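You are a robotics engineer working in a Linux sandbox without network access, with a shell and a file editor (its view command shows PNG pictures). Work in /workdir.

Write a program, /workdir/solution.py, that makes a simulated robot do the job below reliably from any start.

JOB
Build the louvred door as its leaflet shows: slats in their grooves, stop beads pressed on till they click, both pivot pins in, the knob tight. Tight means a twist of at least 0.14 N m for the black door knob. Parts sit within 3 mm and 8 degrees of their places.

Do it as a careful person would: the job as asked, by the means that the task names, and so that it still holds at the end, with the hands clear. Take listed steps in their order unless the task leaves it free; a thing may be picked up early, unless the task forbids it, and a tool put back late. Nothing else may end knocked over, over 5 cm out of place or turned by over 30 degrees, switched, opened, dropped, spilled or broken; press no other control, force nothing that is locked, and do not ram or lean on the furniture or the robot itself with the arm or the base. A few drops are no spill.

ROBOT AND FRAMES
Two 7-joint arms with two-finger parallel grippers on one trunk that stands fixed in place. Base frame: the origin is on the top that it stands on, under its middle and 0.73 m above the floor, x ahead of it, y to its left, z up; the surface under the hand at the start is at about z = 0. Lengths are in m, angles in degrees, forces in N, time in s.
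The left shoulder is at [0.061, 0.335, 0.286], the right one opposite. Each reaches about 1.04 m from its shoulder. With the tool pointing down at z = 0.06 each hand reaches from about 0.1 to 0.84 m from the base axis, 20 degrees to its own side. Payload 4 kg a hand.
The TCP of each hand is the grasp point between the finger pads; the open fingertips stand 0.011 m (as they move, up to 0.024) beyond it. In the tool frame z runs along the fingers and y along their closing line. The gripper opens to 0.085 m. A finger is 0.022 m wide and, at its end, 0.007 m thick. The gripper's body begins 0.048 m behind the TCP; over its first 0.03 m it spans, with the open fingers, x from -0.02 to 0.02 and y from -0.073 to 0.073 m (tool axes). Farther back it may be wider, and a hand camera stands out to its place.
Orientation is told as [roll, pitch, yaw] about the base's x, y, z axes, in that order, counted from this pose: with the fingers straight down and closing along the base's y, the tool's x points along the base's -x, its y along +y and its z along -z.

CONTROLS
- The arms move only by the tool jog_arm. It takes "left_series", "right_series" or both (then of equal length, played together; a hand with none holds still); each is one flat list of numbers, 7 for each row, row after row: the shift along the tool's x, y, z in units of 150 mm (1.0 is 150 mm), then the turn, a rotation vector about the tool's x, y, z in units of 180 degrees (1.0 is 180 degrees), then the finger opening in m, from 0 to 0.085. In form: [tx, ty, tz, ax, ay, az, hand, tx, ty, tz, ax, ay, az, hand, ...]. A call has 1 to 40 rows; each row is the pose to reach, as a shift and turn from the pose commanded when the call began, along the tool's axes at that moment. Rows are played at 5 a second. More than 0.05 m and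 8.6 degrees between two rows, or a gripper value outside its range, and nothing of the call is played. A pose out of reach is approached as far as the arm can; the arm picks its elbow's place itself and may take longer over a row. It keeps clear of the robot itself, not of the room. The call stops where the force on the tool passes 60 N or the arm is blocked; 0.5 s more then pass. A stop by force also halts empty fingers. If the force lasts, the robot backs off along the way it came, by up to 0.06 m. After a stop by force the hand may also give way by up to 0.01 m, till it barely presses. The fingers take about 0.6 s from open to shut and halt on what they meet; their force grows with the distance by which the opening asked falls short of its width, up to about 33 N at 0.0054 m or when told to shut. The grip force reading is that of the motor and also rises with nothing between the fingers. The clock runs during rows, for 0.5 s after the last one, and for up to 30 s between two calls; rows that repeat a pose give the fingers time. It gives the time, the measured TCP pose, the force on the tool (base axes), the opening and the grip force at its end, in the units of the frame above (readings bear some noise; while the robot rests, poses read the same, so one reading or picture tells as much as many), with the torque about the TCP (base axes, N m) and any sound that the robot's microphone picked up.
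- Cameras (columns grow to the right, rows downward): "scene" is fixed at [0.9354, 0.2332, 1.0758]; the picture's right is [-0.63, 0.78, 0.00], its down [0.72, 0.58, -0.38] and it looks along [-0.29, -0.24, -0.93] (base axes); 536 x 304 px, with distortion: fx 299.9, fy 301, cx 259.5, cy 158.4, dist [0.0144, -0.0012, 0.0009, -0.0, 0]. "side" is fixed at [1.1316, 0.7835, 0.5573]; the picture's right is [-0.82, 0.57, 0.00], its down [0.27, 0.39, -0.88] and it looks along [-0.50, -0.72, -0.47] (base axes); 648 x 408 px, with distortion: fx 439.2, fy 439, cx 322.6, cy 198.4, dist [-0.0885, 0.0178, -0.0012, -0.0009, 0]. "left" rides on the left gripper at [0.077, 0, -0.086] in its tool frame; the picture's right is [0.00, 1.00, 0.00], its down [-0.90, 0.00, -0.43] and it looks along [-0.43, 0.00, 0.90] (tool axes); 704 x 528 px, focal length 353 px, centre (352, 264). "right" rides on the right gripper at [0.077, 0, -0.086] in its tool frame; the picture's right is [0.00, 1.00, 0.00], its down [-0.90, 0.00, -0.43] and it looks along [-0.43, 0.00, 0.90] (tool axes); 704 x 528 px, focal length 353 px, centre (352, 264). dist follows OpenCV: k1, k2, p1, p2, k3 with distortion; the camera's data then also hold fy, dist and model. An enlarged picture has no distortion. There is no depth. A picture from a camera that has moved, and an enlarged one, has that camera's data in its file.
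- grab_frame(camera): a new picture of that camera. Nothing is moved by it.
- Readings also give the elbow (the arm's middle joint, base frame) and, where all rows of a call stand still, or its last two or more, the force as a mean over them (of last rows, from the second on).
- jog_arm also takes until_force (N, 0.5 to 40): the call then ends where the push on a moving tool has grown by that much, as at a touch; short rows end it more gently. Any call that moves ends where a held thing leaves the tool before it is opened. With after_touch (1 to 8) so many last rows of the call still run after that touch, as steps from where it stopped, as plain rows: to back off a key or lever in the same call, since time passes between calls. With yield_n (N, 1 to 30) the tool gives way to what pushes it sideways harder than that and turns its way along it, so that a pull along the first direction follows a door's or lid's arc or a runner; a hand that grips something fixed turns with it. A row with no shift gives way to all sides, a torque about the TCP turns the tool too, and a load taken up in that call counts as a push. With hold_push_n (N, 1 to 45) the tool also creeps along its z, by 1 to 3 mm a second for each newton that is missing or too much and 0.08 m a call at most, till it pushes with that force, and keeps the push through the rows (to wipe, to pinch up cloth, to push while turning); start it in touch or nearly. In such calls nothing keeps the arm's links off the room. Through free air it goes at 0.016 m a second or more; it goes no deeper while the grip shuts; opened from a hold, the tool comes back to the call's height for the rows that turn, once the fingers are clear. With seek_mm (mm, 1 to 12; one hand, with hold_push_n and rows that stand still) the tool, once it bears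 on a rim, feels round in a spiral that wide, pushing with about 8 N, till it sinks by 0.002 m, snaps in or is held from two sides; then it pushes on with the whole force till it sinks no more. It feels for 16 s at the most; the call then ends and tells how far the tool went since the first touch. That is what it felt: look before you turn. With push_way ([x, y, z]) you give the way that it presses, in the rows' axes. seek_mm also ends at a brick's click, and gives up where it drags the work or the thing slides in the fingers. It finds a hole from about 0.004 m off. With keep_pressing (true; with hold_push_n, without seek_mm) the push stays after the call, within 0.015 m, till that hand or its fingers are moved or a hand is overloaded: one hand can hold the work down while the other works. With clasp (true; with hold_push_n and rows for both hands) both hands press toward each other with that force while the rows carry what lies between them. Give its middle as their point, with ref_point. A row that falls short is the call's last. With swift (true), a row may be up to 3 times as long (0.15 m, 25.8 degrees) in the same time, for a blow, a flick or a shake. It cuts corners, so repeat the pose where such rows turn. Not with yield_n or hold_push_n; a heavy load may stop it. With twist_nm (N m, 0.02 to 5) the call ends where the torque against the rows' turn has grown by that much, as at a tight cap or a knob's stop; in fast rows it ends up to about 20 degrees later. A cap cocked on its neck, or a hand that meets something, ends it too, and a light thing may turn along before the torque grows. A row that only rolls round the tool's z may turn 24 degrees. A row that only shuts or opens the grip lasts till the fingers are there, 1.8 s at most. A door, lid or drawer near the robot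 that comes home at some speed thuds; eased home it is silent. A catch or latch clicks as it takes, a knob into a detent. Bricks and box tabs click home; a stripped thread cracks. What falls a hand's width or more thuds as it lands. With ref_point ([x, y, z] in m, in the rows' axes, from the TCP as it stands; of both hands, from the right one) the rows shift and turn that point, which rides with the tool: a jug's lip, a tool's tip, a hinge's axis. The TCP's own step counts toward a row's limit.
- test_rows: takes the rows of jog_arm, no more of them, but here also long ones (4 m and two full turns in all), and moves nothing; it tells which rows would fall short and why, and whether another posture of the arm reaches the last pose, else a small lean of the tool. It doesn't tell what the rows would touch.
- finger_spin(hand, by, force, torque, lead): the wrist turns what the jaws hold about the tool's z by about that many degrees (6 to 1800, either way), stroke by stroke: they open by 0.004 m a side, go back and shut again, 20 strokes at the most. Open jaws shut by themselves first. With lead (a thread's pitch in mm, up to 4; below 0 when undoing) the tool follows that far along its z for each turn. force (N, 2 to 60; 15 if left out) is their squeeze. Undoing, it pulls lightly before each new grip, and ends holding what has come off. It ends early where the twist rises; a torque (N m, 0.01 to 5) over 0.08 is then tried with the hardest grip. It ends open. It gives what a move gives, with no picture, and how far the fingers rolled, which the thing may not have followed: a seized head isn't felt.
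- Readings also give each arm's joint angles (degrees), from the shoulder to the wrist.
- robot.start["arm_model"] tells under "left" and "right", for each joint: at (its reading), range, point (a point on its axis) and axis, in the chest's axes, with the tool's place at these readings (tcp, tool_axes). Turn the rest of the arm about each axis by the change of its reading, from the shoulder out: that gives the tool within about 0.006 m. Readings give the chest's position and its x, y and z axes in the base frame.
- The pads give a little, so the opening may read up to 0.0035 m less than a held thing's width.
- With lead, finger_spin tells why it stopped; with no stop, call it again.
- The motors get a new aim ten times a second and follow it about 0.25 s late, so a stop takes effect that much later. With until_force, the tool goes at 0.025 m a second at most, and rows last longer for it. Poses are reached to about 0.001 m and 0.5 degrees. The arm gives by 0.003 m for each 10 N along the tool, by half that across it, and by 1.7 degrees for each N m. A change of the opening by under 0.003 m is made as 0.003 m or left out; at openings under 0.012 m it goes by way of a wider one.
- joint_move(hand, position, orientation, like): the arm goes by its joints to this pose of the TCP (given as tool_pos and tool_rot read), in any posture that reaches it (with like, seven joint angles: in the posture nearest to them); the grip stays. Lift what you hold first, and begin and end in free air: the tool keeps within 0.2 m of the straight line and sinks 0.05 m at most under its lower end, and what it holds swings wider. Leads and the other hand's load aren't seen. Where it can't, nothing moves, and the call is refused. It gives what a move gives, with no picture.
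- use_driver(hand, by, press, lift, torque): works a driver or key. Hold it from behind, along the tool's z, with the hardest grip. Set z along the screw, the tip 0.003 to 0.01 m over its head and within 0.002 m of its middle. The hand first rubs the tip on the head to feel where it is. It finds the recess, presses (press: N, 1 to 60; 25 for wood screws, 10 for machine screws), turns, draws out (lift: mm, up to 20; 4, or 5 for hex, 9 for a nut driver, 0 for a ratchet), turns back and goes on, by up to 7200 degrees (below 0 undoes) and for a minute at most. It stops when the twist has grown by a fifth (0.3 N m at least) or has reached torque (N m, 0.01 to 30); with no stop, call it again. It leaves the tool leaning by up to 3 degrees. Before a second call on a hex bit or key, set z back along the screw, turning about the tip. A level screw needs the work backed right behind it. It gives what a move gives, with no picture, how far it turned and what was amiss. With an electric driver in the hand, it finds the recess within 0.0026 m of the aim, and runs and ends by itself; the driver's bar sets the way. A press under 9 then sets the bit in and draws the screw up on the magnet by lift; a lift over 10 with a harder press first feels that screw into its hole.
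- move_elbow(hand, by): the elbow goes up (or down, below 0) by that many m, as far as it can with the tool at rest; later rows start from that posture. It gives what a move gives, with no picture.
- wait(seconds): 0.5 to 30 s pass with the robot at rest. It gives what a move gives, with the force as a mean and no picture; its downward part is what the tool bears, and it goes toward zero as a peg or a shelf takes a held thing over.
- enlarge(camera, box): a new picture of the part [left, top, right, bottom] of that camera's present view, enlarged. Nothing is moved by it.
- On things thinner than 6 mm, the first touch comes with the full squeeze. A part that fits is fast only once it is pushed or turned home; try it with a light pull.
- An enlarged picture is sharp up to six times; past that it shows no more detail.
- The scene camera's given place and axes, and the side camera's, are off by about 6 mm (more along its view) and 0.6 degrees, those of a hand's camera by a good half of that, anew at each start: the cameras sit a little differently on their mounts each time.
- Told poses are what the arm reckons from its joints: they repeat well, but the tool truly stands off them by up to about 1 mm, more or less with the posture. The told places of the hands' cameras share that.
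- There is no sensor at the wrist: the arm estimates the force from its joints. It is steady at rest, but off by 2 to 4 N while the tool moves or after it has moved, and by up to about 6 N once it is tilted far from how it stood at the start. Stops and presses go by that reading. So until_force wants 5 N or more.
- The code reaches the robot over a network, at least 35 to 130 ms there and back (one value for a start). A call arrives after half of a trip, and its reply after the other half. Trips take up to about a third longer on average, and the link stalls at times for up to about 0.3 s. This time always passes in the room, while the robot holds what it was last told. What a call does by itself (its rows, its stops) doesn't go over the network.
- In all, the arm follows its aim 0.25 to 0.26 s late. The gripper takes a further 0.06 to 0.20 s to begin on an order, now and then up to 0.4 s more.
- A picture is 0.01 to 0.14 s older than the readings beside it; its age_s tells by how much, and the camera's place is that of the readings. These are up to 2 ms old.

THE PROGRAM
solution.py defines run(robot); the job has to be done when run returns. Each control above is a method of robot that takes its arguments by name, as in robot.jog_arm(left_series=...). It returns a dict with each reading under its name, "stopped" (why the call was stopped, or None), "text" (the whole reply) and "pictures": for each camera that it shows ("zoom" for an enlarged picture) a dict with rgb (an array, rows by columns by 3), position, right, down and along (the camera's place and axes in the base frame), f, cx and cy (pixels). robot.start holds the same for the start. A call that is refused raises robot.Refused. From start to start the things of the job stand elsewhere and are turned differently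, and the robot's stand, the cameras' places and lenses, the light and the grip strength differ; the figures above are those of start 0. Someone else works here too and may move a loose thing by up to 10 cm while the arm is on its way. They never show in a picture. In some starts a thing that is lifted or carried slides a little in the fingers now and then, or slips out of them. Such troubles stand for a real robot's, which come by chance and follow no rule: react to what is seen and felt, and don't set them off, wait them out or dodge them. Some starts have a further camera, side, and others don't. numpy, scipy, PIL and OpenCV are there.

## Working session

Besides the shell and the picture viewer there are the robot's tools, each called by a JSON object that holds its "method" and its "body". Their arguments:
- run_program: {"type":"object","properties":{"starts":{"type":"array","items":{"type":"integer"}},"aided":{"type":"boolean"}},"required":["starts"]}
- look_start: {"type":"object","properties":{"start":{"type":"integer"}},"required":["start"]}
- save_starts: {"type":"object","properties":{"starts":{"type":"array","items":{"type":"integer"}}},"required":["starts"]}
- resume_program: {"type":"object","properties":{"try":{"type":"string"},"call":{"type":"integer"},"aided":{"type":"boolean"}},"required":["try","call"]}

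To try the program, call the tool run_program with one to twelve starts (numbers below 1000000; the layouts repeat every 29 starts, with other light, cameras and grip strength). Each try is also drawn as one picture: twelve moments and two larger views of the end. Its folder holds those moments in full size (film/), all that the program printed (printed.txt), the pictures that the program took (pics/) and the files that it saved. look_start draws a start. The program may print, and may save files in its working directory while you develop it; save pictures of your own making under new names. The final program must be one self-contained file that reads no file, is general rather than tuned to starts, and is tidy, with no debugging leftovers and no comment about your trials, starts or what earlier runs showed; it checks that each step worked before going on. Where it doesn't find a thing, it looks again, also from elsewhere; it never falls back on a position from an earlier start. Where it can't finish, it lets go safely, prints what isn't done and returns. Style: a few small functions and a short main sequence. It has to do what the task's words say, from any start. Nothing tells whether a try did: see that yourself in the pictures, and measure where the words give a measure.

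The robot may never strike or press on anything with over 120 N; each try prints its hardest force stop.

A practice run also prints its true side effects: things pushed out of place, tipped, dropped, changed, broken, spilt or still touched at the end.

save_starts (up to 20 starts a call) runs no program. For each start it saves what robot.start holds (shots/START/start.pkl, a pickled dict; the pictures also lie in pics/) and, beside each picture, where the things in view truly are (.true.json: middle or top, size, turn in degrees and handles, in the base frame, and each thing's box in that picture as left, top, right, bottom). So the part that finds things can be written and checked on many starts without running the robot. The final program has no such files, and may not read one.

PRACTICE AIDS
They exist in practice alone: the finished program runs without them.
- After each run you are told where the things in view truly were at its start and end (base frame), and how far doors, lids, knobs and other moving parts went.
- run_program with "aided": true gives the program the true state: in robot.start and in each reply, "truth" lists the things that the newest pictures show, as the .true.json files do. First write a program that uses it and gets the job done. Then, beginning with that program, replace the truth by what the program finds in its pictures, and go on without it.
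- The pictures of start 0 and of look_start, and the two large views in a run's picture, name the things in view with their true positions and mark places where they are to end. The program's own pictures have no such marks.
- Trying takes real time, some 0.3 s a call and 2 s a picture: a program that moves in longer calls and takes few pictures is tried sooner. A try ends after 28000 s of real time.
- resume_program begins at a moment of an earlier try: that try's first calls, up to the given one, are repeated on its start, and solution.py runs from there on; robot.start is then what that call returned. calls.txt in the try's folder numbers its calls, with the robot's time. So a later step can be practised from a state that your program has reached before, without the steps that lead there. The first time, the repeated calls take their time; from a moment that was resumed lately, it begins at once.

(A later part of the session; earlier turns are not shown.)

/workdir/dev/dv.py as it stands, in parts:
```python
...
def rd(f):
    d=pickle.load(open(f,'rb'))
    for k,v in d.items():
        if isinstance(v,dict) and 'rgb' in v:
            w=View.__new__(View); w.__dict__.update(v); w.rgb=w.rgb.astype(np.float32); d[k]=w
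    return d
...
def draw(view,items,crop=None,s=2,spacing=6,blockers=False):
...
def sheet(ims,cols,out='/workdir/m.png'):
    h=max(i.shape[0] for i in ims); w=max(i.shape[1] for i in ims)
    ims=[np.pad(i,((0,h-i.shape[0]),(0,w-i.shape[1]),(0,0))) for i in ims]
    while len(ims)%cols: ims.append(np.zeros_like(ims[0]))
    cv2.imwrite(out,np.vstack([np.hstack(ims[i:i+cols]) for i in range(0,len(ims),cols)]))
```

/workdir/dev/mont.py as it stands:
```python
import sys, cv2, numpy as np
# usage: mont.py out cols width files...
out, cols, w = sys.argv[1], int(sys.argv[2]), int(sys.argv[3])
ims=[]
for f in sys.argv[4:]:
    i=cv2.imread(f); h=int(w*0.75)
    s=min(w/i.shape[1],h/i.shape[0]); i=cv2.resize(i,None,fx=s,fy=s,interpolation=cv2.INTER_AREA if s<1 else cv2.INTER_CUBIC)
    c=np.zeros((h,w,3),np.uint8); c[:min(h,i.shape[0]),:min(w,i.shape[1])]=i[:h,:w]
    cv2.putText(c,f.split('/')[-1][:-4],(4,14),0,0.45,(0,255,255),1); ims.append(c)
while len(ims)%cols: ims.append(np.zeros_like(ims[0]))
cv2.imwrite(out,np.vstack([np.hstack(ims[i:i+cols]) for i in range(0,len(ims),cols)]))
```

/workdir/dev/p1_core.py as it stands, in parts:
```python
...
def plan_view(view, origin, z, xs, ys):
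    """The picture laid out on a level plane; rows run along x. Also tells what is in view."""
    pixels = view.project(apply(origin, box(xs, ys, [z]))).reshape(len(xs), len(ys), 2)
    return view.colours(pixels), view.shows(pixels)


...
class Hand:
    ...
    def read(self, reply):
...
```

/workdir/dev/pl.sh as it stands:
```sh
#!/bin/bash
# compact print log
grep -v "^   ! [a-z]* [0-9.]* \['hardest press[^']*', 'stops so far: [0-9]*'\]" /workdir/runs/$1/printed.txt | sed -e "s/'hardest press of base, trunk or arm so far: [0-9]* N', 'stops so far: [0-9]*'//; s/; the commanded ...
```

```bash
cd /workdir; for s in 1 2 3 5; do echo "#### $s"; dev/pl.sh 015_start$s 200 | grep -A16 "turn_knob"; done
```

```text
#### 1
== turn_knob_over left [] 147.8
spot 194.0 -12.0 0.91
knob [189.01  -9.31  53.98 179.99  -0.     0.  ] 0.74
knob [187.25  -7.34  56.91 179.99  -0.    -0.02] 0.98
grip 0.0 [ 1.3  -0.63 -8.99  0.1  -8.01 -0.17]
held [0. 0. 0. 0. 0. 0.] 0.0 0.0
TROUBLE knob lost 261.3
== fit_bead left [125, -83] 263.7
pegs [-1.64 -0.24 -0.94 -0.   -0.   -0.06] 0.76
bead [-0.84 -0.52  0.06 -0.03 -0.    0.01] 1.0 [   0.      0.     -3.5   127.28 -127.28   -0.  ]
grip 23.9
held [-0.24  0.25 -0.28  0.07  0.26  0.1 ] 0.96 23.9
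above [ 1.02 -0.04 10.43  0.24 -0.24 -0.33] [-0.1 -0.5  0.2]
light [ 0.58 -0.39  1.83 -0.16 -0.14 -0.13] [-1.9  0.5  7. ] 
   ! left 282.3 ['heard: snap'] [-7.8  3.3 26.2]
pressed [ 0.16 -0.29 -0.87 -0.16 -0.34 -0.13] [-7.8  3.3 26.2] heard: snap
lies [ 0.07  0.02  1.37 -0.36  0.36 -0.01] 0.97
#### 2
== turn_knob_over left [] 147.7
spot 178.0 -2.0 0.95
knob [175.48  -2.31  52.42 179.99  -0.     0.  ] 0.77
knob [175.11  -0.08  56.77 179.99  -0.    -0.02] 1.0
grip 0.0 [  1.61   0.49  -8.07  -0.11 -16.21   0.02]
held [ 0.  0.  0.  0. -0. -0.] 0.0 0.0
TROUBLE knob lost 259.5
== fit_bead left [125, -83] 261.4
pegs [-1.16 -0.92 -0.89 -0.   -0.   -0.01] 0.73
bead [-0.24  0.02  0.32 -0.03 -0.01  0.01] 1.0 [  -0.     -0.37   -3.48  124.19 -124.19    6.51]
grip 24.5
held [ 0.09  0.27 -0.51  0.05  0.39 -0.04] 1.0 24.5
above [ 0.06  0.02 11.62  0.03 -0.11 -0.02] [ 0.2 -0.6  0. ]
   ! left 277.7 ['heard: snap'] [-0.8  1.3  7.5]
light [-0.19  0.22  0.91  0.03  0.29 -0.02] [-0.8  1.3  7.5] heard: snap
pressed [-0.19  0.22  0.91  0.03  0.29 -0.02] [-0.8  1.3  7.5] heard: snap
lies [-0.2   0.35  0.83 -0.19 -0.31 -0.02] 1.0
#### 3
== turn_knob_over left [] 146.2
spot 130.0 20.0 0.84
knob [135.38  14.18  52.86 179.99   0.     0.  ] 0.84
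knob [133.83  16.01  56.51 179.98  -0.06   0.  ] 0.36
TROUBLE knob moved 249.8
== fit_bead left [125, -83] 256.0
pegs [-0.97 -0.53 -0.98 -0.   -0.   -0.07] 0.71
   ! left 262.4 ['stopped in row 8 (right hand): the arm was blocked (hand on the other arm)] [ 2.3 -3.  10.8]
TROUBLE the left hand was stopped: stopped in row 8 (right hand): the arm was blocked (hand on the other arm)
== fit_bead left [320, 83] 264.1
pegs [-1.06 -0.21 -0.74 -0.   -0.    0.02] 0.72
bead [-0.35  0.62  0.26 -0.03 -0.   -0.01] 0.99 [  -0.     -0.12   -3.5   126.27 -126.27    2.2 ]
grip 24.0
held [-0.09  0.2  -0.45 -0.    0.22 -0.04] 1.0 24.0
above [ 0.36  0.81 10.75  0.27  0.12  0.02] [-0.1 -0.6 -1.9]
light [0.76 0.14 1.45 0.07 0.12 0.02] [-3.   1.   7.2] 
   ! left 282.6 ['heard: snap'] [-10.1   5.5  27.4]
#### 5
== turn_knob_over left [] 143.1
spot 276.0 -86.0 1.21
knob [ 284.87 -103.47   22.76  179.98    0.      0.01] 0.98
knob [ 283.24 -103.29   22.76  179.98   -0.      0.01] 0.0
TROUBLE knob moved 242.5
== fit_bead left [125, -83] 249.2
pegs [-1.18 -0.27 -0.8  -0.   -0.   -0.11] 0.7
bead [-0.16  0.04  0.61 -0.02  0.03  0.03] 0.96 [  -0.     -0.49   -3.47  123.13 -123.13    8.61]
grip 24.8
held [-0.68  0.17 -0.64 -0.2   0.09 -0.08] 0.96 24.8
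above [ 0.77  0.61 10.48 -0.22  0.12 -0.45] [1.  0.2 0. ]
light [ 0.5  -0.14  1.88 -0.62  0.02 -0.35] [-1.5  1.4  6. ] 
   ! left 267.7 ['heard: snap'] [-8.7  6.4 27.6]
pressed [ 0.44  0.41  0.29 -0.22 -0.08 -0.25] [-8.7  6.4 27.6] heard: snap
lies [ 0.2   0.55  0.85 -0.24 -0.17  0.02] 0.99
== fit_bead left [320, 83] 271.2
pegs [-1.24 -0.41 -0.56 -0.   -0.    0.01] 0.71
```

```bash
cd /workdir; ls runs/015_start1/pics/*.png | tail -12; python dev/mont.py m.png 3 560 $(ls runs/015_start1/pics/*.png | tail -9)
```

```text
runs/015_start1/pics/263_right.png
runs/015_start1/pics/265_right.png
runs/015_start1/pics/267_right.png
runs/015_start1/pics/272_right.png
runs/015_start1/pics/279_right.png
runs/015_start1/pics/283_left.png
runs/015_start1/pics/287_left.png
runs/015_start1/pics/292_left.png
runs/015_start1/pics/298_left.png
runs/015_start1/pics/301_right.png
runs/015_start1/pics/302_right.png
runs/015_start1/pics/303_scene.png
```

View /workdir/m.png

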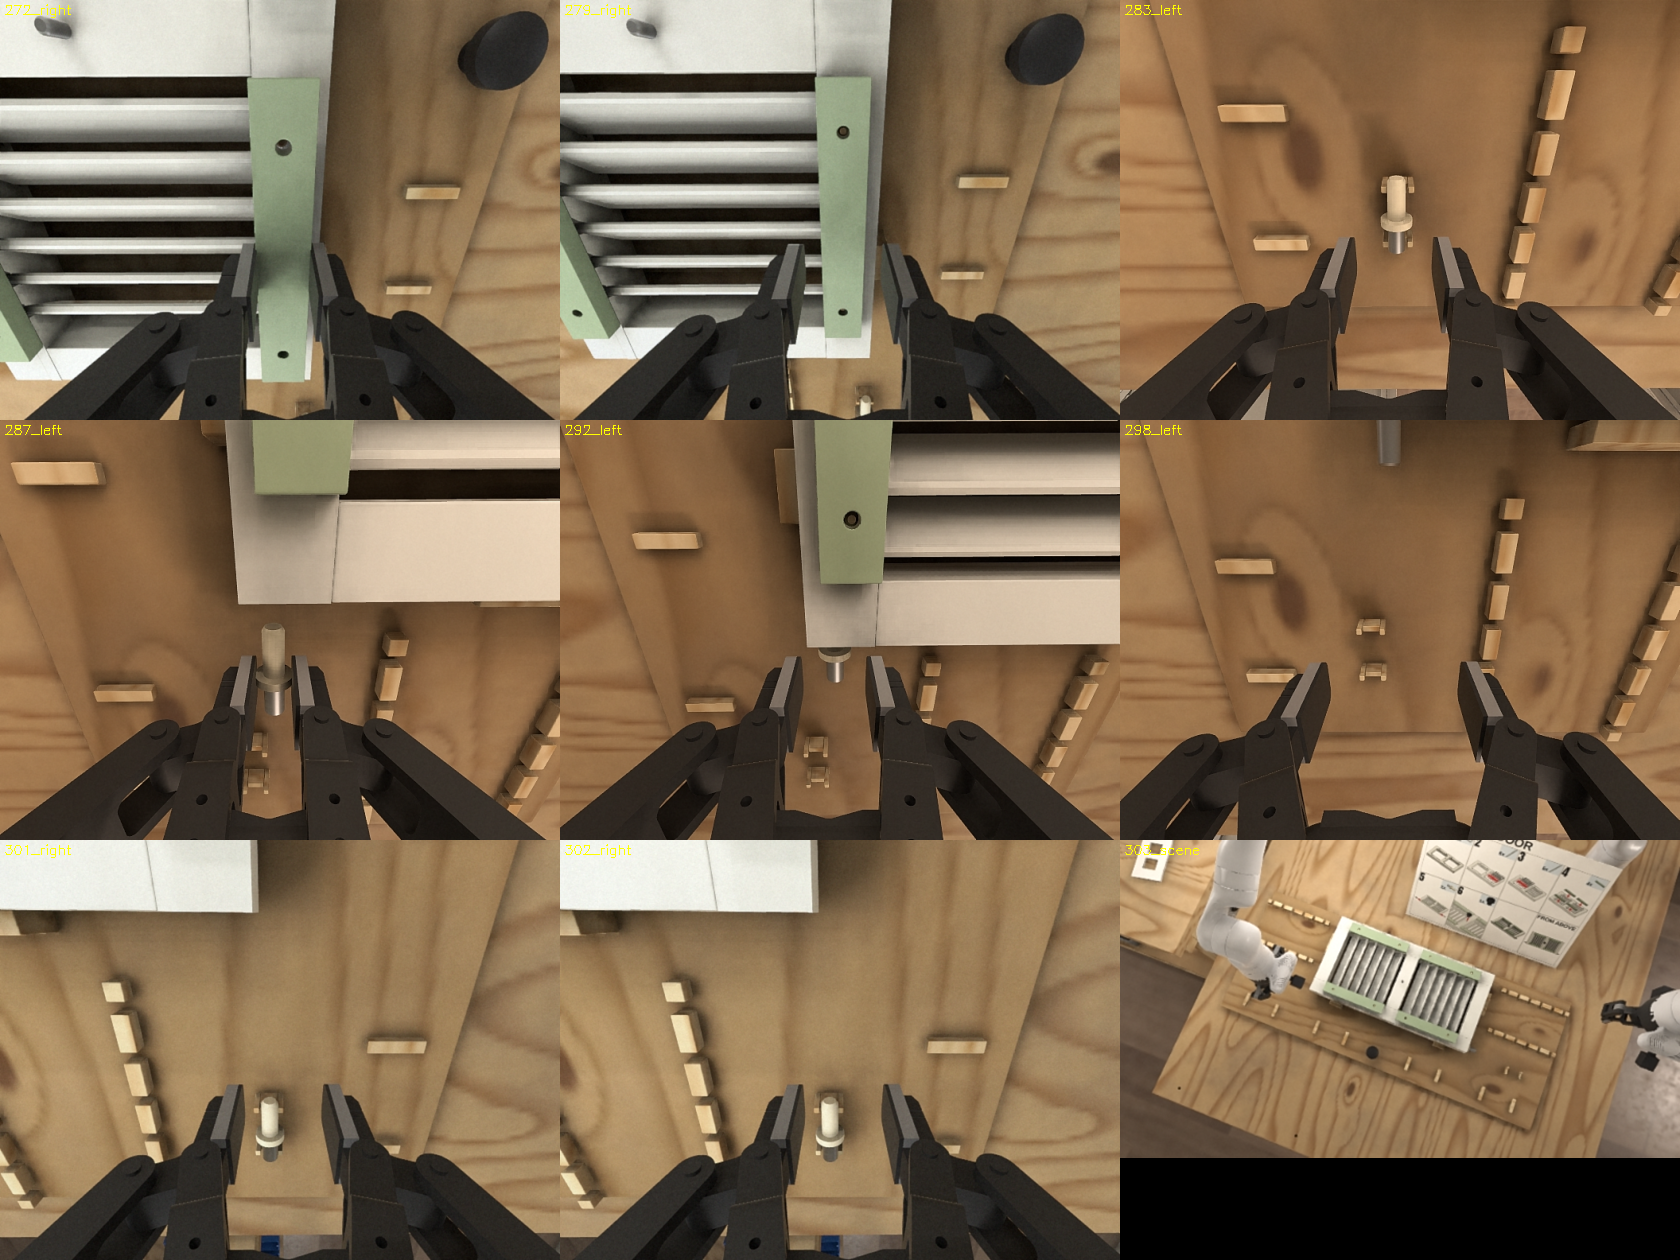

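```bash
cd /workdir
cat > dev/t8.py <<'E'
exec(open('/workdir/dev/dv.py').read())
ims=[]
for s in (1,2,3,5):
    for n in ('survey_left','survey_right','knob_near'):
        try: d=rd(f'/workdir/runs/015_start{s}/{n}.pkl')
        except Exception as e: ims.append(np.zeros((10,10,3),np.uint8)); continue
        ims.append(draw(d['view'],[],s=0.75))
sheet(ims,3)
E
python dev/t8.py
```

```text
(no output)
```

View /workdir/m.png

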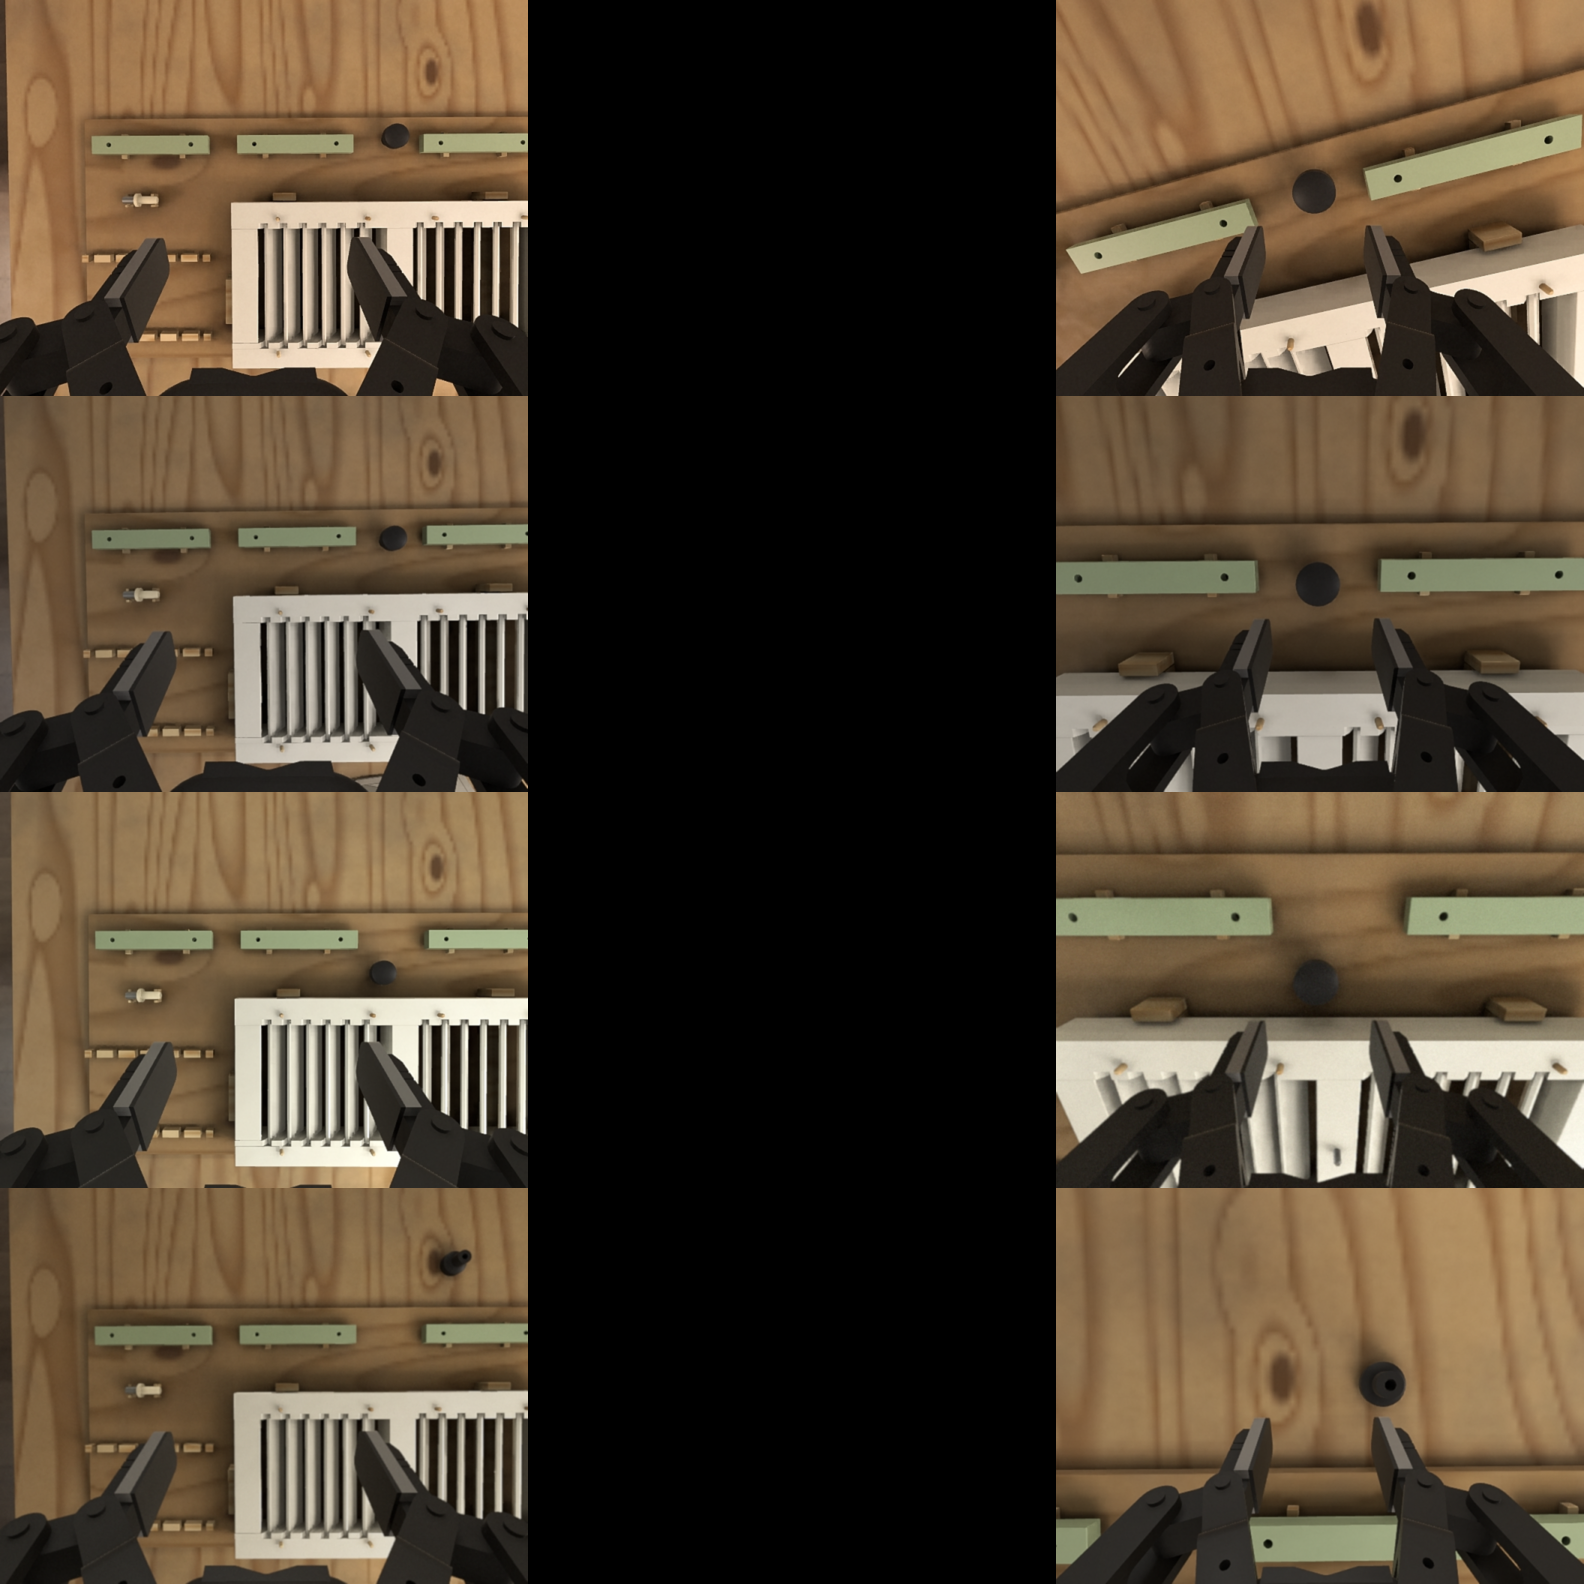

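```bash
cd /workdir
for s in 1 2 3 5; do echo "#### $s"; grep -E "^(ready|in \[|home)" runs/015_start$s/printed.txt | head -36 | awk '/^ready/{printf "%s | ", $0} /^in/{n=split($0,a,"\\] \\["); printf "%s | %s | ", a[2], a[3]} /^home/{print}' | tr -s ' '; done; grep -h "^door" runs/015_start[1235]/printed.txt | awk '{print $NF}' | sort -n | head -12 | tr '\n' ' '
```

```text
#### 1
ready 6.0 [-0.25 0.5 ] | -0.5 1.5 1.1 | -0.25 1. | home [-0.41 -0.06 -0.64 0.23 -0.58 0.01] 0.83
ready 6.0 [-0. 0.5] | 0.6 1.9 0.2 | -0. -0.25 | home [ 0.13 0.11 -1.61 -0.19 -0.17 -0.02] 0.82
ready 6.0 [-0. 0.25] | 0.1 1.2 -0.3 | -0. 0. | home [ 0.08 0.28 -1.19 0.06 -0.16 -0. ] 0.82
ready 6.0 [-0. 0.25] | -0.9 1.3 1.4 | -0. 0. | home [ 0.02 -0.17 0.21 -0.14 0.03 -0.02] 0.79
ready 6.0 [-0.5 -0.25] | 0.6 0.6 0.7 | -0.25 -0.25 | home [-0.02 -0.61 0.43 -0.19 -0.31 0.01] 0.83
ready 6.0 [-0. 0.75] | 0.8 0.5 1. | -0. 0.25 | home [-0.23 0.03 -0.27 0.57 0.14 0.04] 0.85
ready 6.0 [-0. 0.75] | -0.7 -7. 1.5 | -0. 0. | home [ 0.15 -0.47 -4.41 -0.44 0.78 0. ] 0.76
ready 6.0 [-0. 0.5] | -2.6 -5.5 -0.1 | -0.25 0. | home [-0.51 -0.33 -1.69 -0.19 -0.02 0.03] 0.8
ready 6.0 [0.25 0. ] | -0.6 -7.8 1.6 | -0. 0. | home [ 0.01 -0.16 -1.43 -0.2 0.89 0.02] 0.81
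ready 6.0 [19. -0.25] | -1.2 -3.3 0.7 | 0.5 -0.25 | home [-0.05 -0.08 -0.35 -0.22 0.61 0.01] 0.79
ready 6.0 [ 9.75 -0.5 ] | 0. -5.7 0.5 | 0.5 0. | home [-0.6 0.03 -1.23 -0.45 -0.27 0.02] 0.82
ready 6.0 [10.5 0.5] | -1.2 -2.5 -0.8 | 10.75 0.25 | home [-0.14 -0.16 0.17 0.11 -0.03 0.03] 0.81
#### 2
ready 6.0 [0.25 0. ] | 0.2 0.8 -1.1 | 0.25 0. | home [-0.18 -0.31 -2.76 -0.35 0.44 0.01] 0.81
ready 6.0 [-0. 0.] | -0.2 -0.8 -1.2 | -0. -0.25 | home [-0.05 -0.28 -0.5 -0.18 0.11 0.01] 0.77
ready 6.0 [0.25 0.25] | -0.3 -1.1 -0.7 | 0.25 -0.25 | home [-0.13 -0.16 -0.24 -0.01 -0.05 0.01] 0.78
ready 6.0 [-0. -0.25] | 0.5 0.1 -1. | -0. -0.25 | home [-0.08 -0.12 -0.71 -0.37 0.6 0.01] 0.77
ready 6.0 [0.25 0.25] | -2.1 -0.7 -0.6 | -0.5 0.25 | home [-0.13 -0.18 -0.3 0.02 -0.14 0.02] 0.77
ready 6.0 [0.25 0.75] | -3.1 0.1 -0.2 | 0.25 0. | home [-0.09 -0.08 0.17 0.03 0.18 0.01] 0.75
ready 6.0 [0.5 0.5] | 0.4 2.5 -0.8 | 0.5 0.25 | home [-0.26 -0.56 -2.18 -0.46 0.12 0.01] 0.82
ready 6.0 [-0. 0.25] | 0. 1. -2.3 | -0. -0.25 | home [-0.35 -0.25 -1.55 0.17 0.4 0.02] 0.83
ready 6.0 [0.25 0. ] | 1. 1.3 -1.3 | 0.25 -0.25 | home [-0.05 -0.6 -1.34 -0.75 0.36 -0.01] 0.81
ready 6.0 [0.25 0. ] | 1. 1.9 -1.5 | 0.25 -0.25 | home [-0.05 -0.06 -1.45 -0.31 1.07 0.02] 0.81
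ready 6.0 [-0. 0.25] | -1.7 1.3 1.1 | -0. -0.25 | home [-0.37 -0.14 -0.04 -0.26 0.11 0.02] 0.81
ready 6.0 [-0.25 -0.25] | 3. 2.5 -1.6 | -0.25 -0.25 | home [-0.04 -0.18 -0.57 -0.27 -0.11 -0.01] 0.79
#### 3
ready 6.0 [-0. -0.5] | 1.4 -2.3 1.5 | -0. -0.5 | home [-0.82 0.01 -3.31 0.3 0.14 0.07] 0.81
ready 6.0 [0.25 0.75] | -0.1 -3.3 -0.1 | 0.5 0.25 | home [ 0.19 0.21 -0.24 -0.06 0.07 -0.02] 0.79
ready 6.0 [-0. -0.5] | 1.2 -1.5 0.2 | -0. -0.5 | home [-0.22 -0.06 -1.34 0.36 0.48 0.03] 0.82
ready 6.0 [-0. -0.5] | 2.3 -2.5 0. | -0. -0.5 | home [-0.42 0.05 0.04 -0.09 0.19 0.02] 0.79
ready 6.0 [-0.25 -0.5 ] | 1.6 -2.4 -0.4 | -0.5 0. | home [-0.06 -0.14 1.19 -0.19 -0.19 0.01] 0.77
ready 6.0 [ 0.25 -0.25] | 1.2 -1.5 -0.4 | 0.25 0. | home [-0.36 0.22 0.94 0.67 -0.36 0.02] 0.76
ready 6.0 [ 0.25 -0.25] | 1. -2.5 2.2 | 0.25 -0.25 | home [ 0.14 -0.33 -4.49 -0.99 0.08 -0.04] 0.85
ready 6.0 [0.25 0. ] | 0.5 0.4 0.7 | 0.25 0. | home [-0.07 -0.36 -1.07 -0.33 0.19 0.02] 0.81
ready 6.0 [-0.25 -0.25] | 0.6 -2.1 0.7 | -0. -0.5 | home [ 0.04 -0.38 -0.09 -0.88 0.25 -0.03] 0.77
ready 6.0 [0.5 0. ] | 1.4 0.7 0.1 | 0.25 -0.25 | home [ 0.11 -0.24 -1.26 -0.71 0.04 -0.03] 0.8
ready 6.0 [0.25 0. ] | 1.3 -1.6 0.6 | -0. -0.25 | home [-0.43 -0.34 -0.67 -0.86 -0.12 -0. ] 0.81
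ready 6.0 [0.25 0. ] | 0. -1.4 1.3 | 0.25 0. | home [-0.03 -0.29 0.05 -0.53 -0.08 -0.01] 0.77
#### 5
ready 6.1 [ 0.25 -0.25] | -1.2 -2.2 1.4 | 0.25 -0.25 | home [-0.13 -0.54 -1.69 -0.72 -0.12 -0.01] 0.78
ready 6.1 [0.25 0. ] | -0.8 -3.4 1.3 | -0. 0. | home [ 0.09 0.04 -0.23 -0.12 -0.12 -0.01] 0.77
ready 6.1 [0.25 0.25] | 1. -1.8 0. | 0.25 0. | home [ 0.05 -0.16 -0.92 -0.42 0.01 -0.02] 0.79
ready 6.1 [ 0.25 -0.25] | 0.6 -0.2 0.4 | 0.25 0. | home [-0. -0.17 0.15 -0.37 -0.33 -0.01] 0.76
ready 6.1 [0.5 0. ] | -1. -0.5 2.5 | 0.25 0. | home [ 0.04 -0.12 0.38 -0.37 -0.25 -0. ] 0.76
ready 6.1 [-0. 0.] | -0.9 -1. 0.4 | -0.25 -0.5 | home [ 0. 0.02 1.27 -0.01 0.18 -0. ] 0.75
ready 6.1 [0.25 0. ] | 0. -0.4 -0.1 | 0.25 0. | home [-0.21 -0.21 -4.02 -0.21 0.94 0.02] 0.83
ready 6.1 [0.25 0.25] | -0.7 -1.1 0.2 | 0.25 -0.25 | home [-0.64 -0.19 -2.04 -0.16 0.77 0.05] 0.85
ready 6.1 [0.25 0. ] | 1.2 -2.1 1.9 | 0.25 0. | home [-0.2 -0.4 -1.34 -0.13 0.73 0.03] 0.83
ready 6.1 [-0. 0.25] | -1.2 -2.3 2.9 | -0.25 -0.5 | home [-0.29 0.06 -0.88 -0.13 0.73 0.03] 0.82
ready 6.1 [19.5 0. ] | -1.8 -1.1 -0.7 | -0.75 0. | home [-0.09 -0.2 -0.37 -0.41 0.27 0.02] 0.78
ready 6.1 [-0. 0.5] | -0.9 -2.3 0.4 | -0. 0. | home [ 0.11 0.05 -0.17 -0.16 0.59 0.02] 0.8
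0.02 0.07 0.08 0.09 0.63 0.86 0.87 0.88 0.89 0.89 0.89 0.89 
```

```bash
cd /workdir; cat > dev/t8.py <<'E'
exec(open('/workdir/dev/dv.py').read())
ims=[]
d=rd('/workdir/runs/015_start2/survey_left.pkl')
xs,ys=np.arange(-150,240,0.8),np.arange(-60,470,0.8)
rgb,_=plan_view(d['view'],d['door'],22,xs,ys)
im=np.clip(rgb,0,255).astype(np.uint8)[:,:,::-1].copy()
def grid(im,xs,ys):
    for x in range(-150,240,50):
        i=int((x-xs[0])/.8); cv2.line(im,(0,i),(12,i),(0,0,255)); cv2.putText(im,str(x),(14,i+4),0,.4,(0,0,255))
    for y in range(-50,470,50):
        j=int((y-ys[0])/.8); cv2.line(im,(j,0),(j,12),(0,0,255)); cv2.putText(im,str(y),(j-10,24),0,.4,(0,0,255))
    return im
ims.append(grid(im,xs,ys))
c=rd('/workdir/runs/015_start2/calib_left.pkl')
for k,z in (('0',22),('1',36),('3',36)):
    rgb,_=plan_view(c[k],d['door'],z,xs,ys)
    ims.append(grid(np.clip(rgb,0,255).astype(np.uint8)[:,:,::-1].copy(),xs,ys))
sheet(ims,2)
E
python dev/t8.py
```

```text
(no output)
```

View /workdir/m.png

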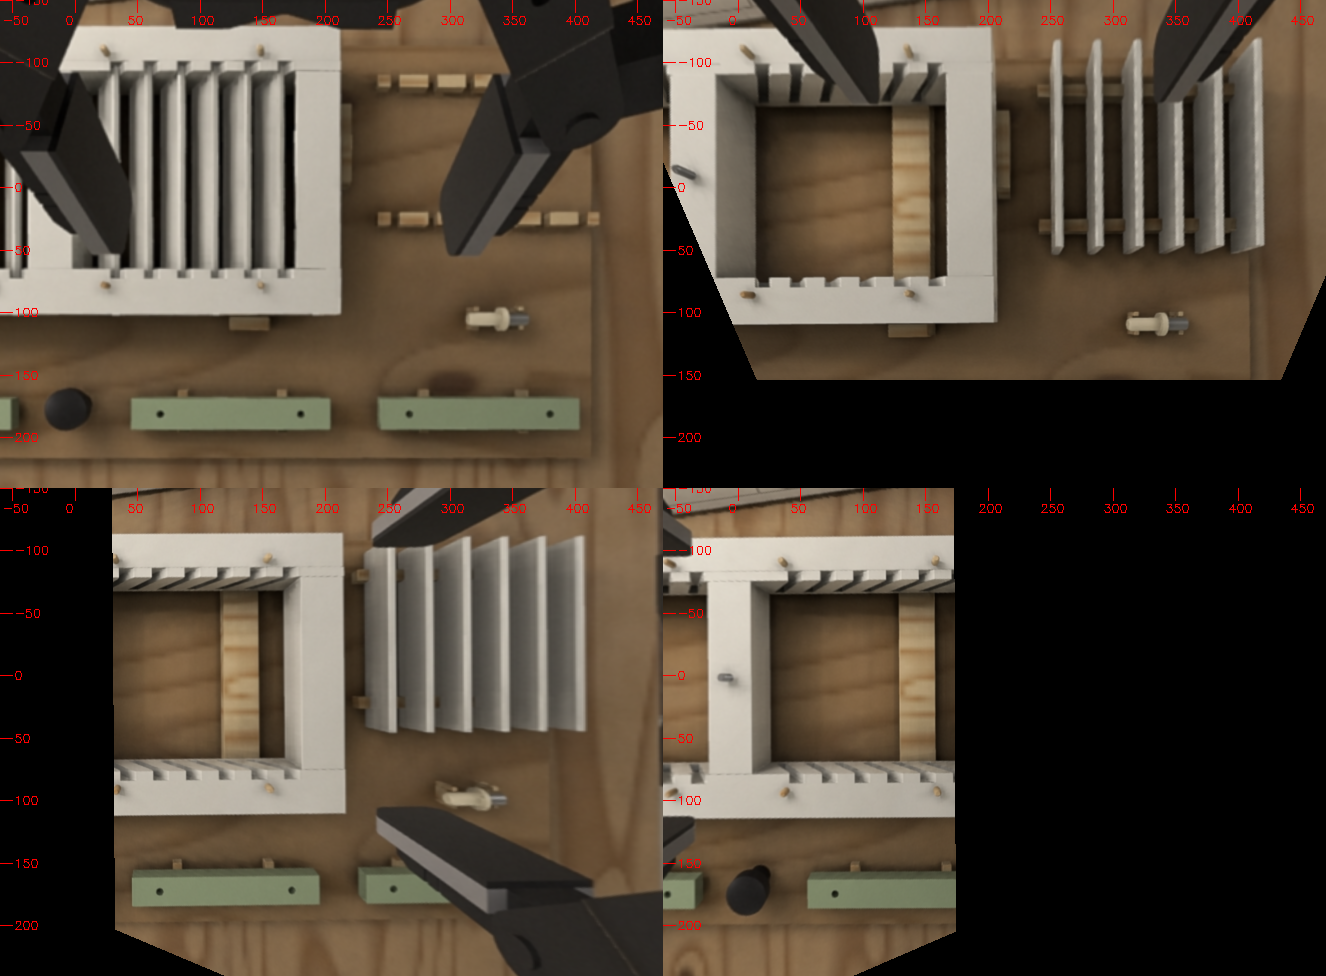

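```bash
cd /workdir; grep -n "stopped\|rolled\|twist" runs/010_start0/printed.txt | cut -c1-420 | tail -8; mkdir -p dev/old; cp dev/p[1-4]_*.py dev/run_e.py dev/hook.py dev/old/
```

```text
6:   ! right 494.6 ['the right tool went since the first touch: [-0.0011, -0.0022, -0.0046]', 'stopped in row 3 (right hand): it sank and bears again, or is held from two sides; the commanded pose is now the measured one'] [ 0.9 -0.3  0.9]
8:['time: 554.4', 'fingers rolled: 720.0', 'strokes: 6']
10:['time: 616.8', 'fingers rolled: 720.0', 'strokes: 6']
12:['time: 685.1', 'fingers rolled: 687.0', 'strokes: 7', 'stopped: the twist at the wrist rose to the torque asked for']
```

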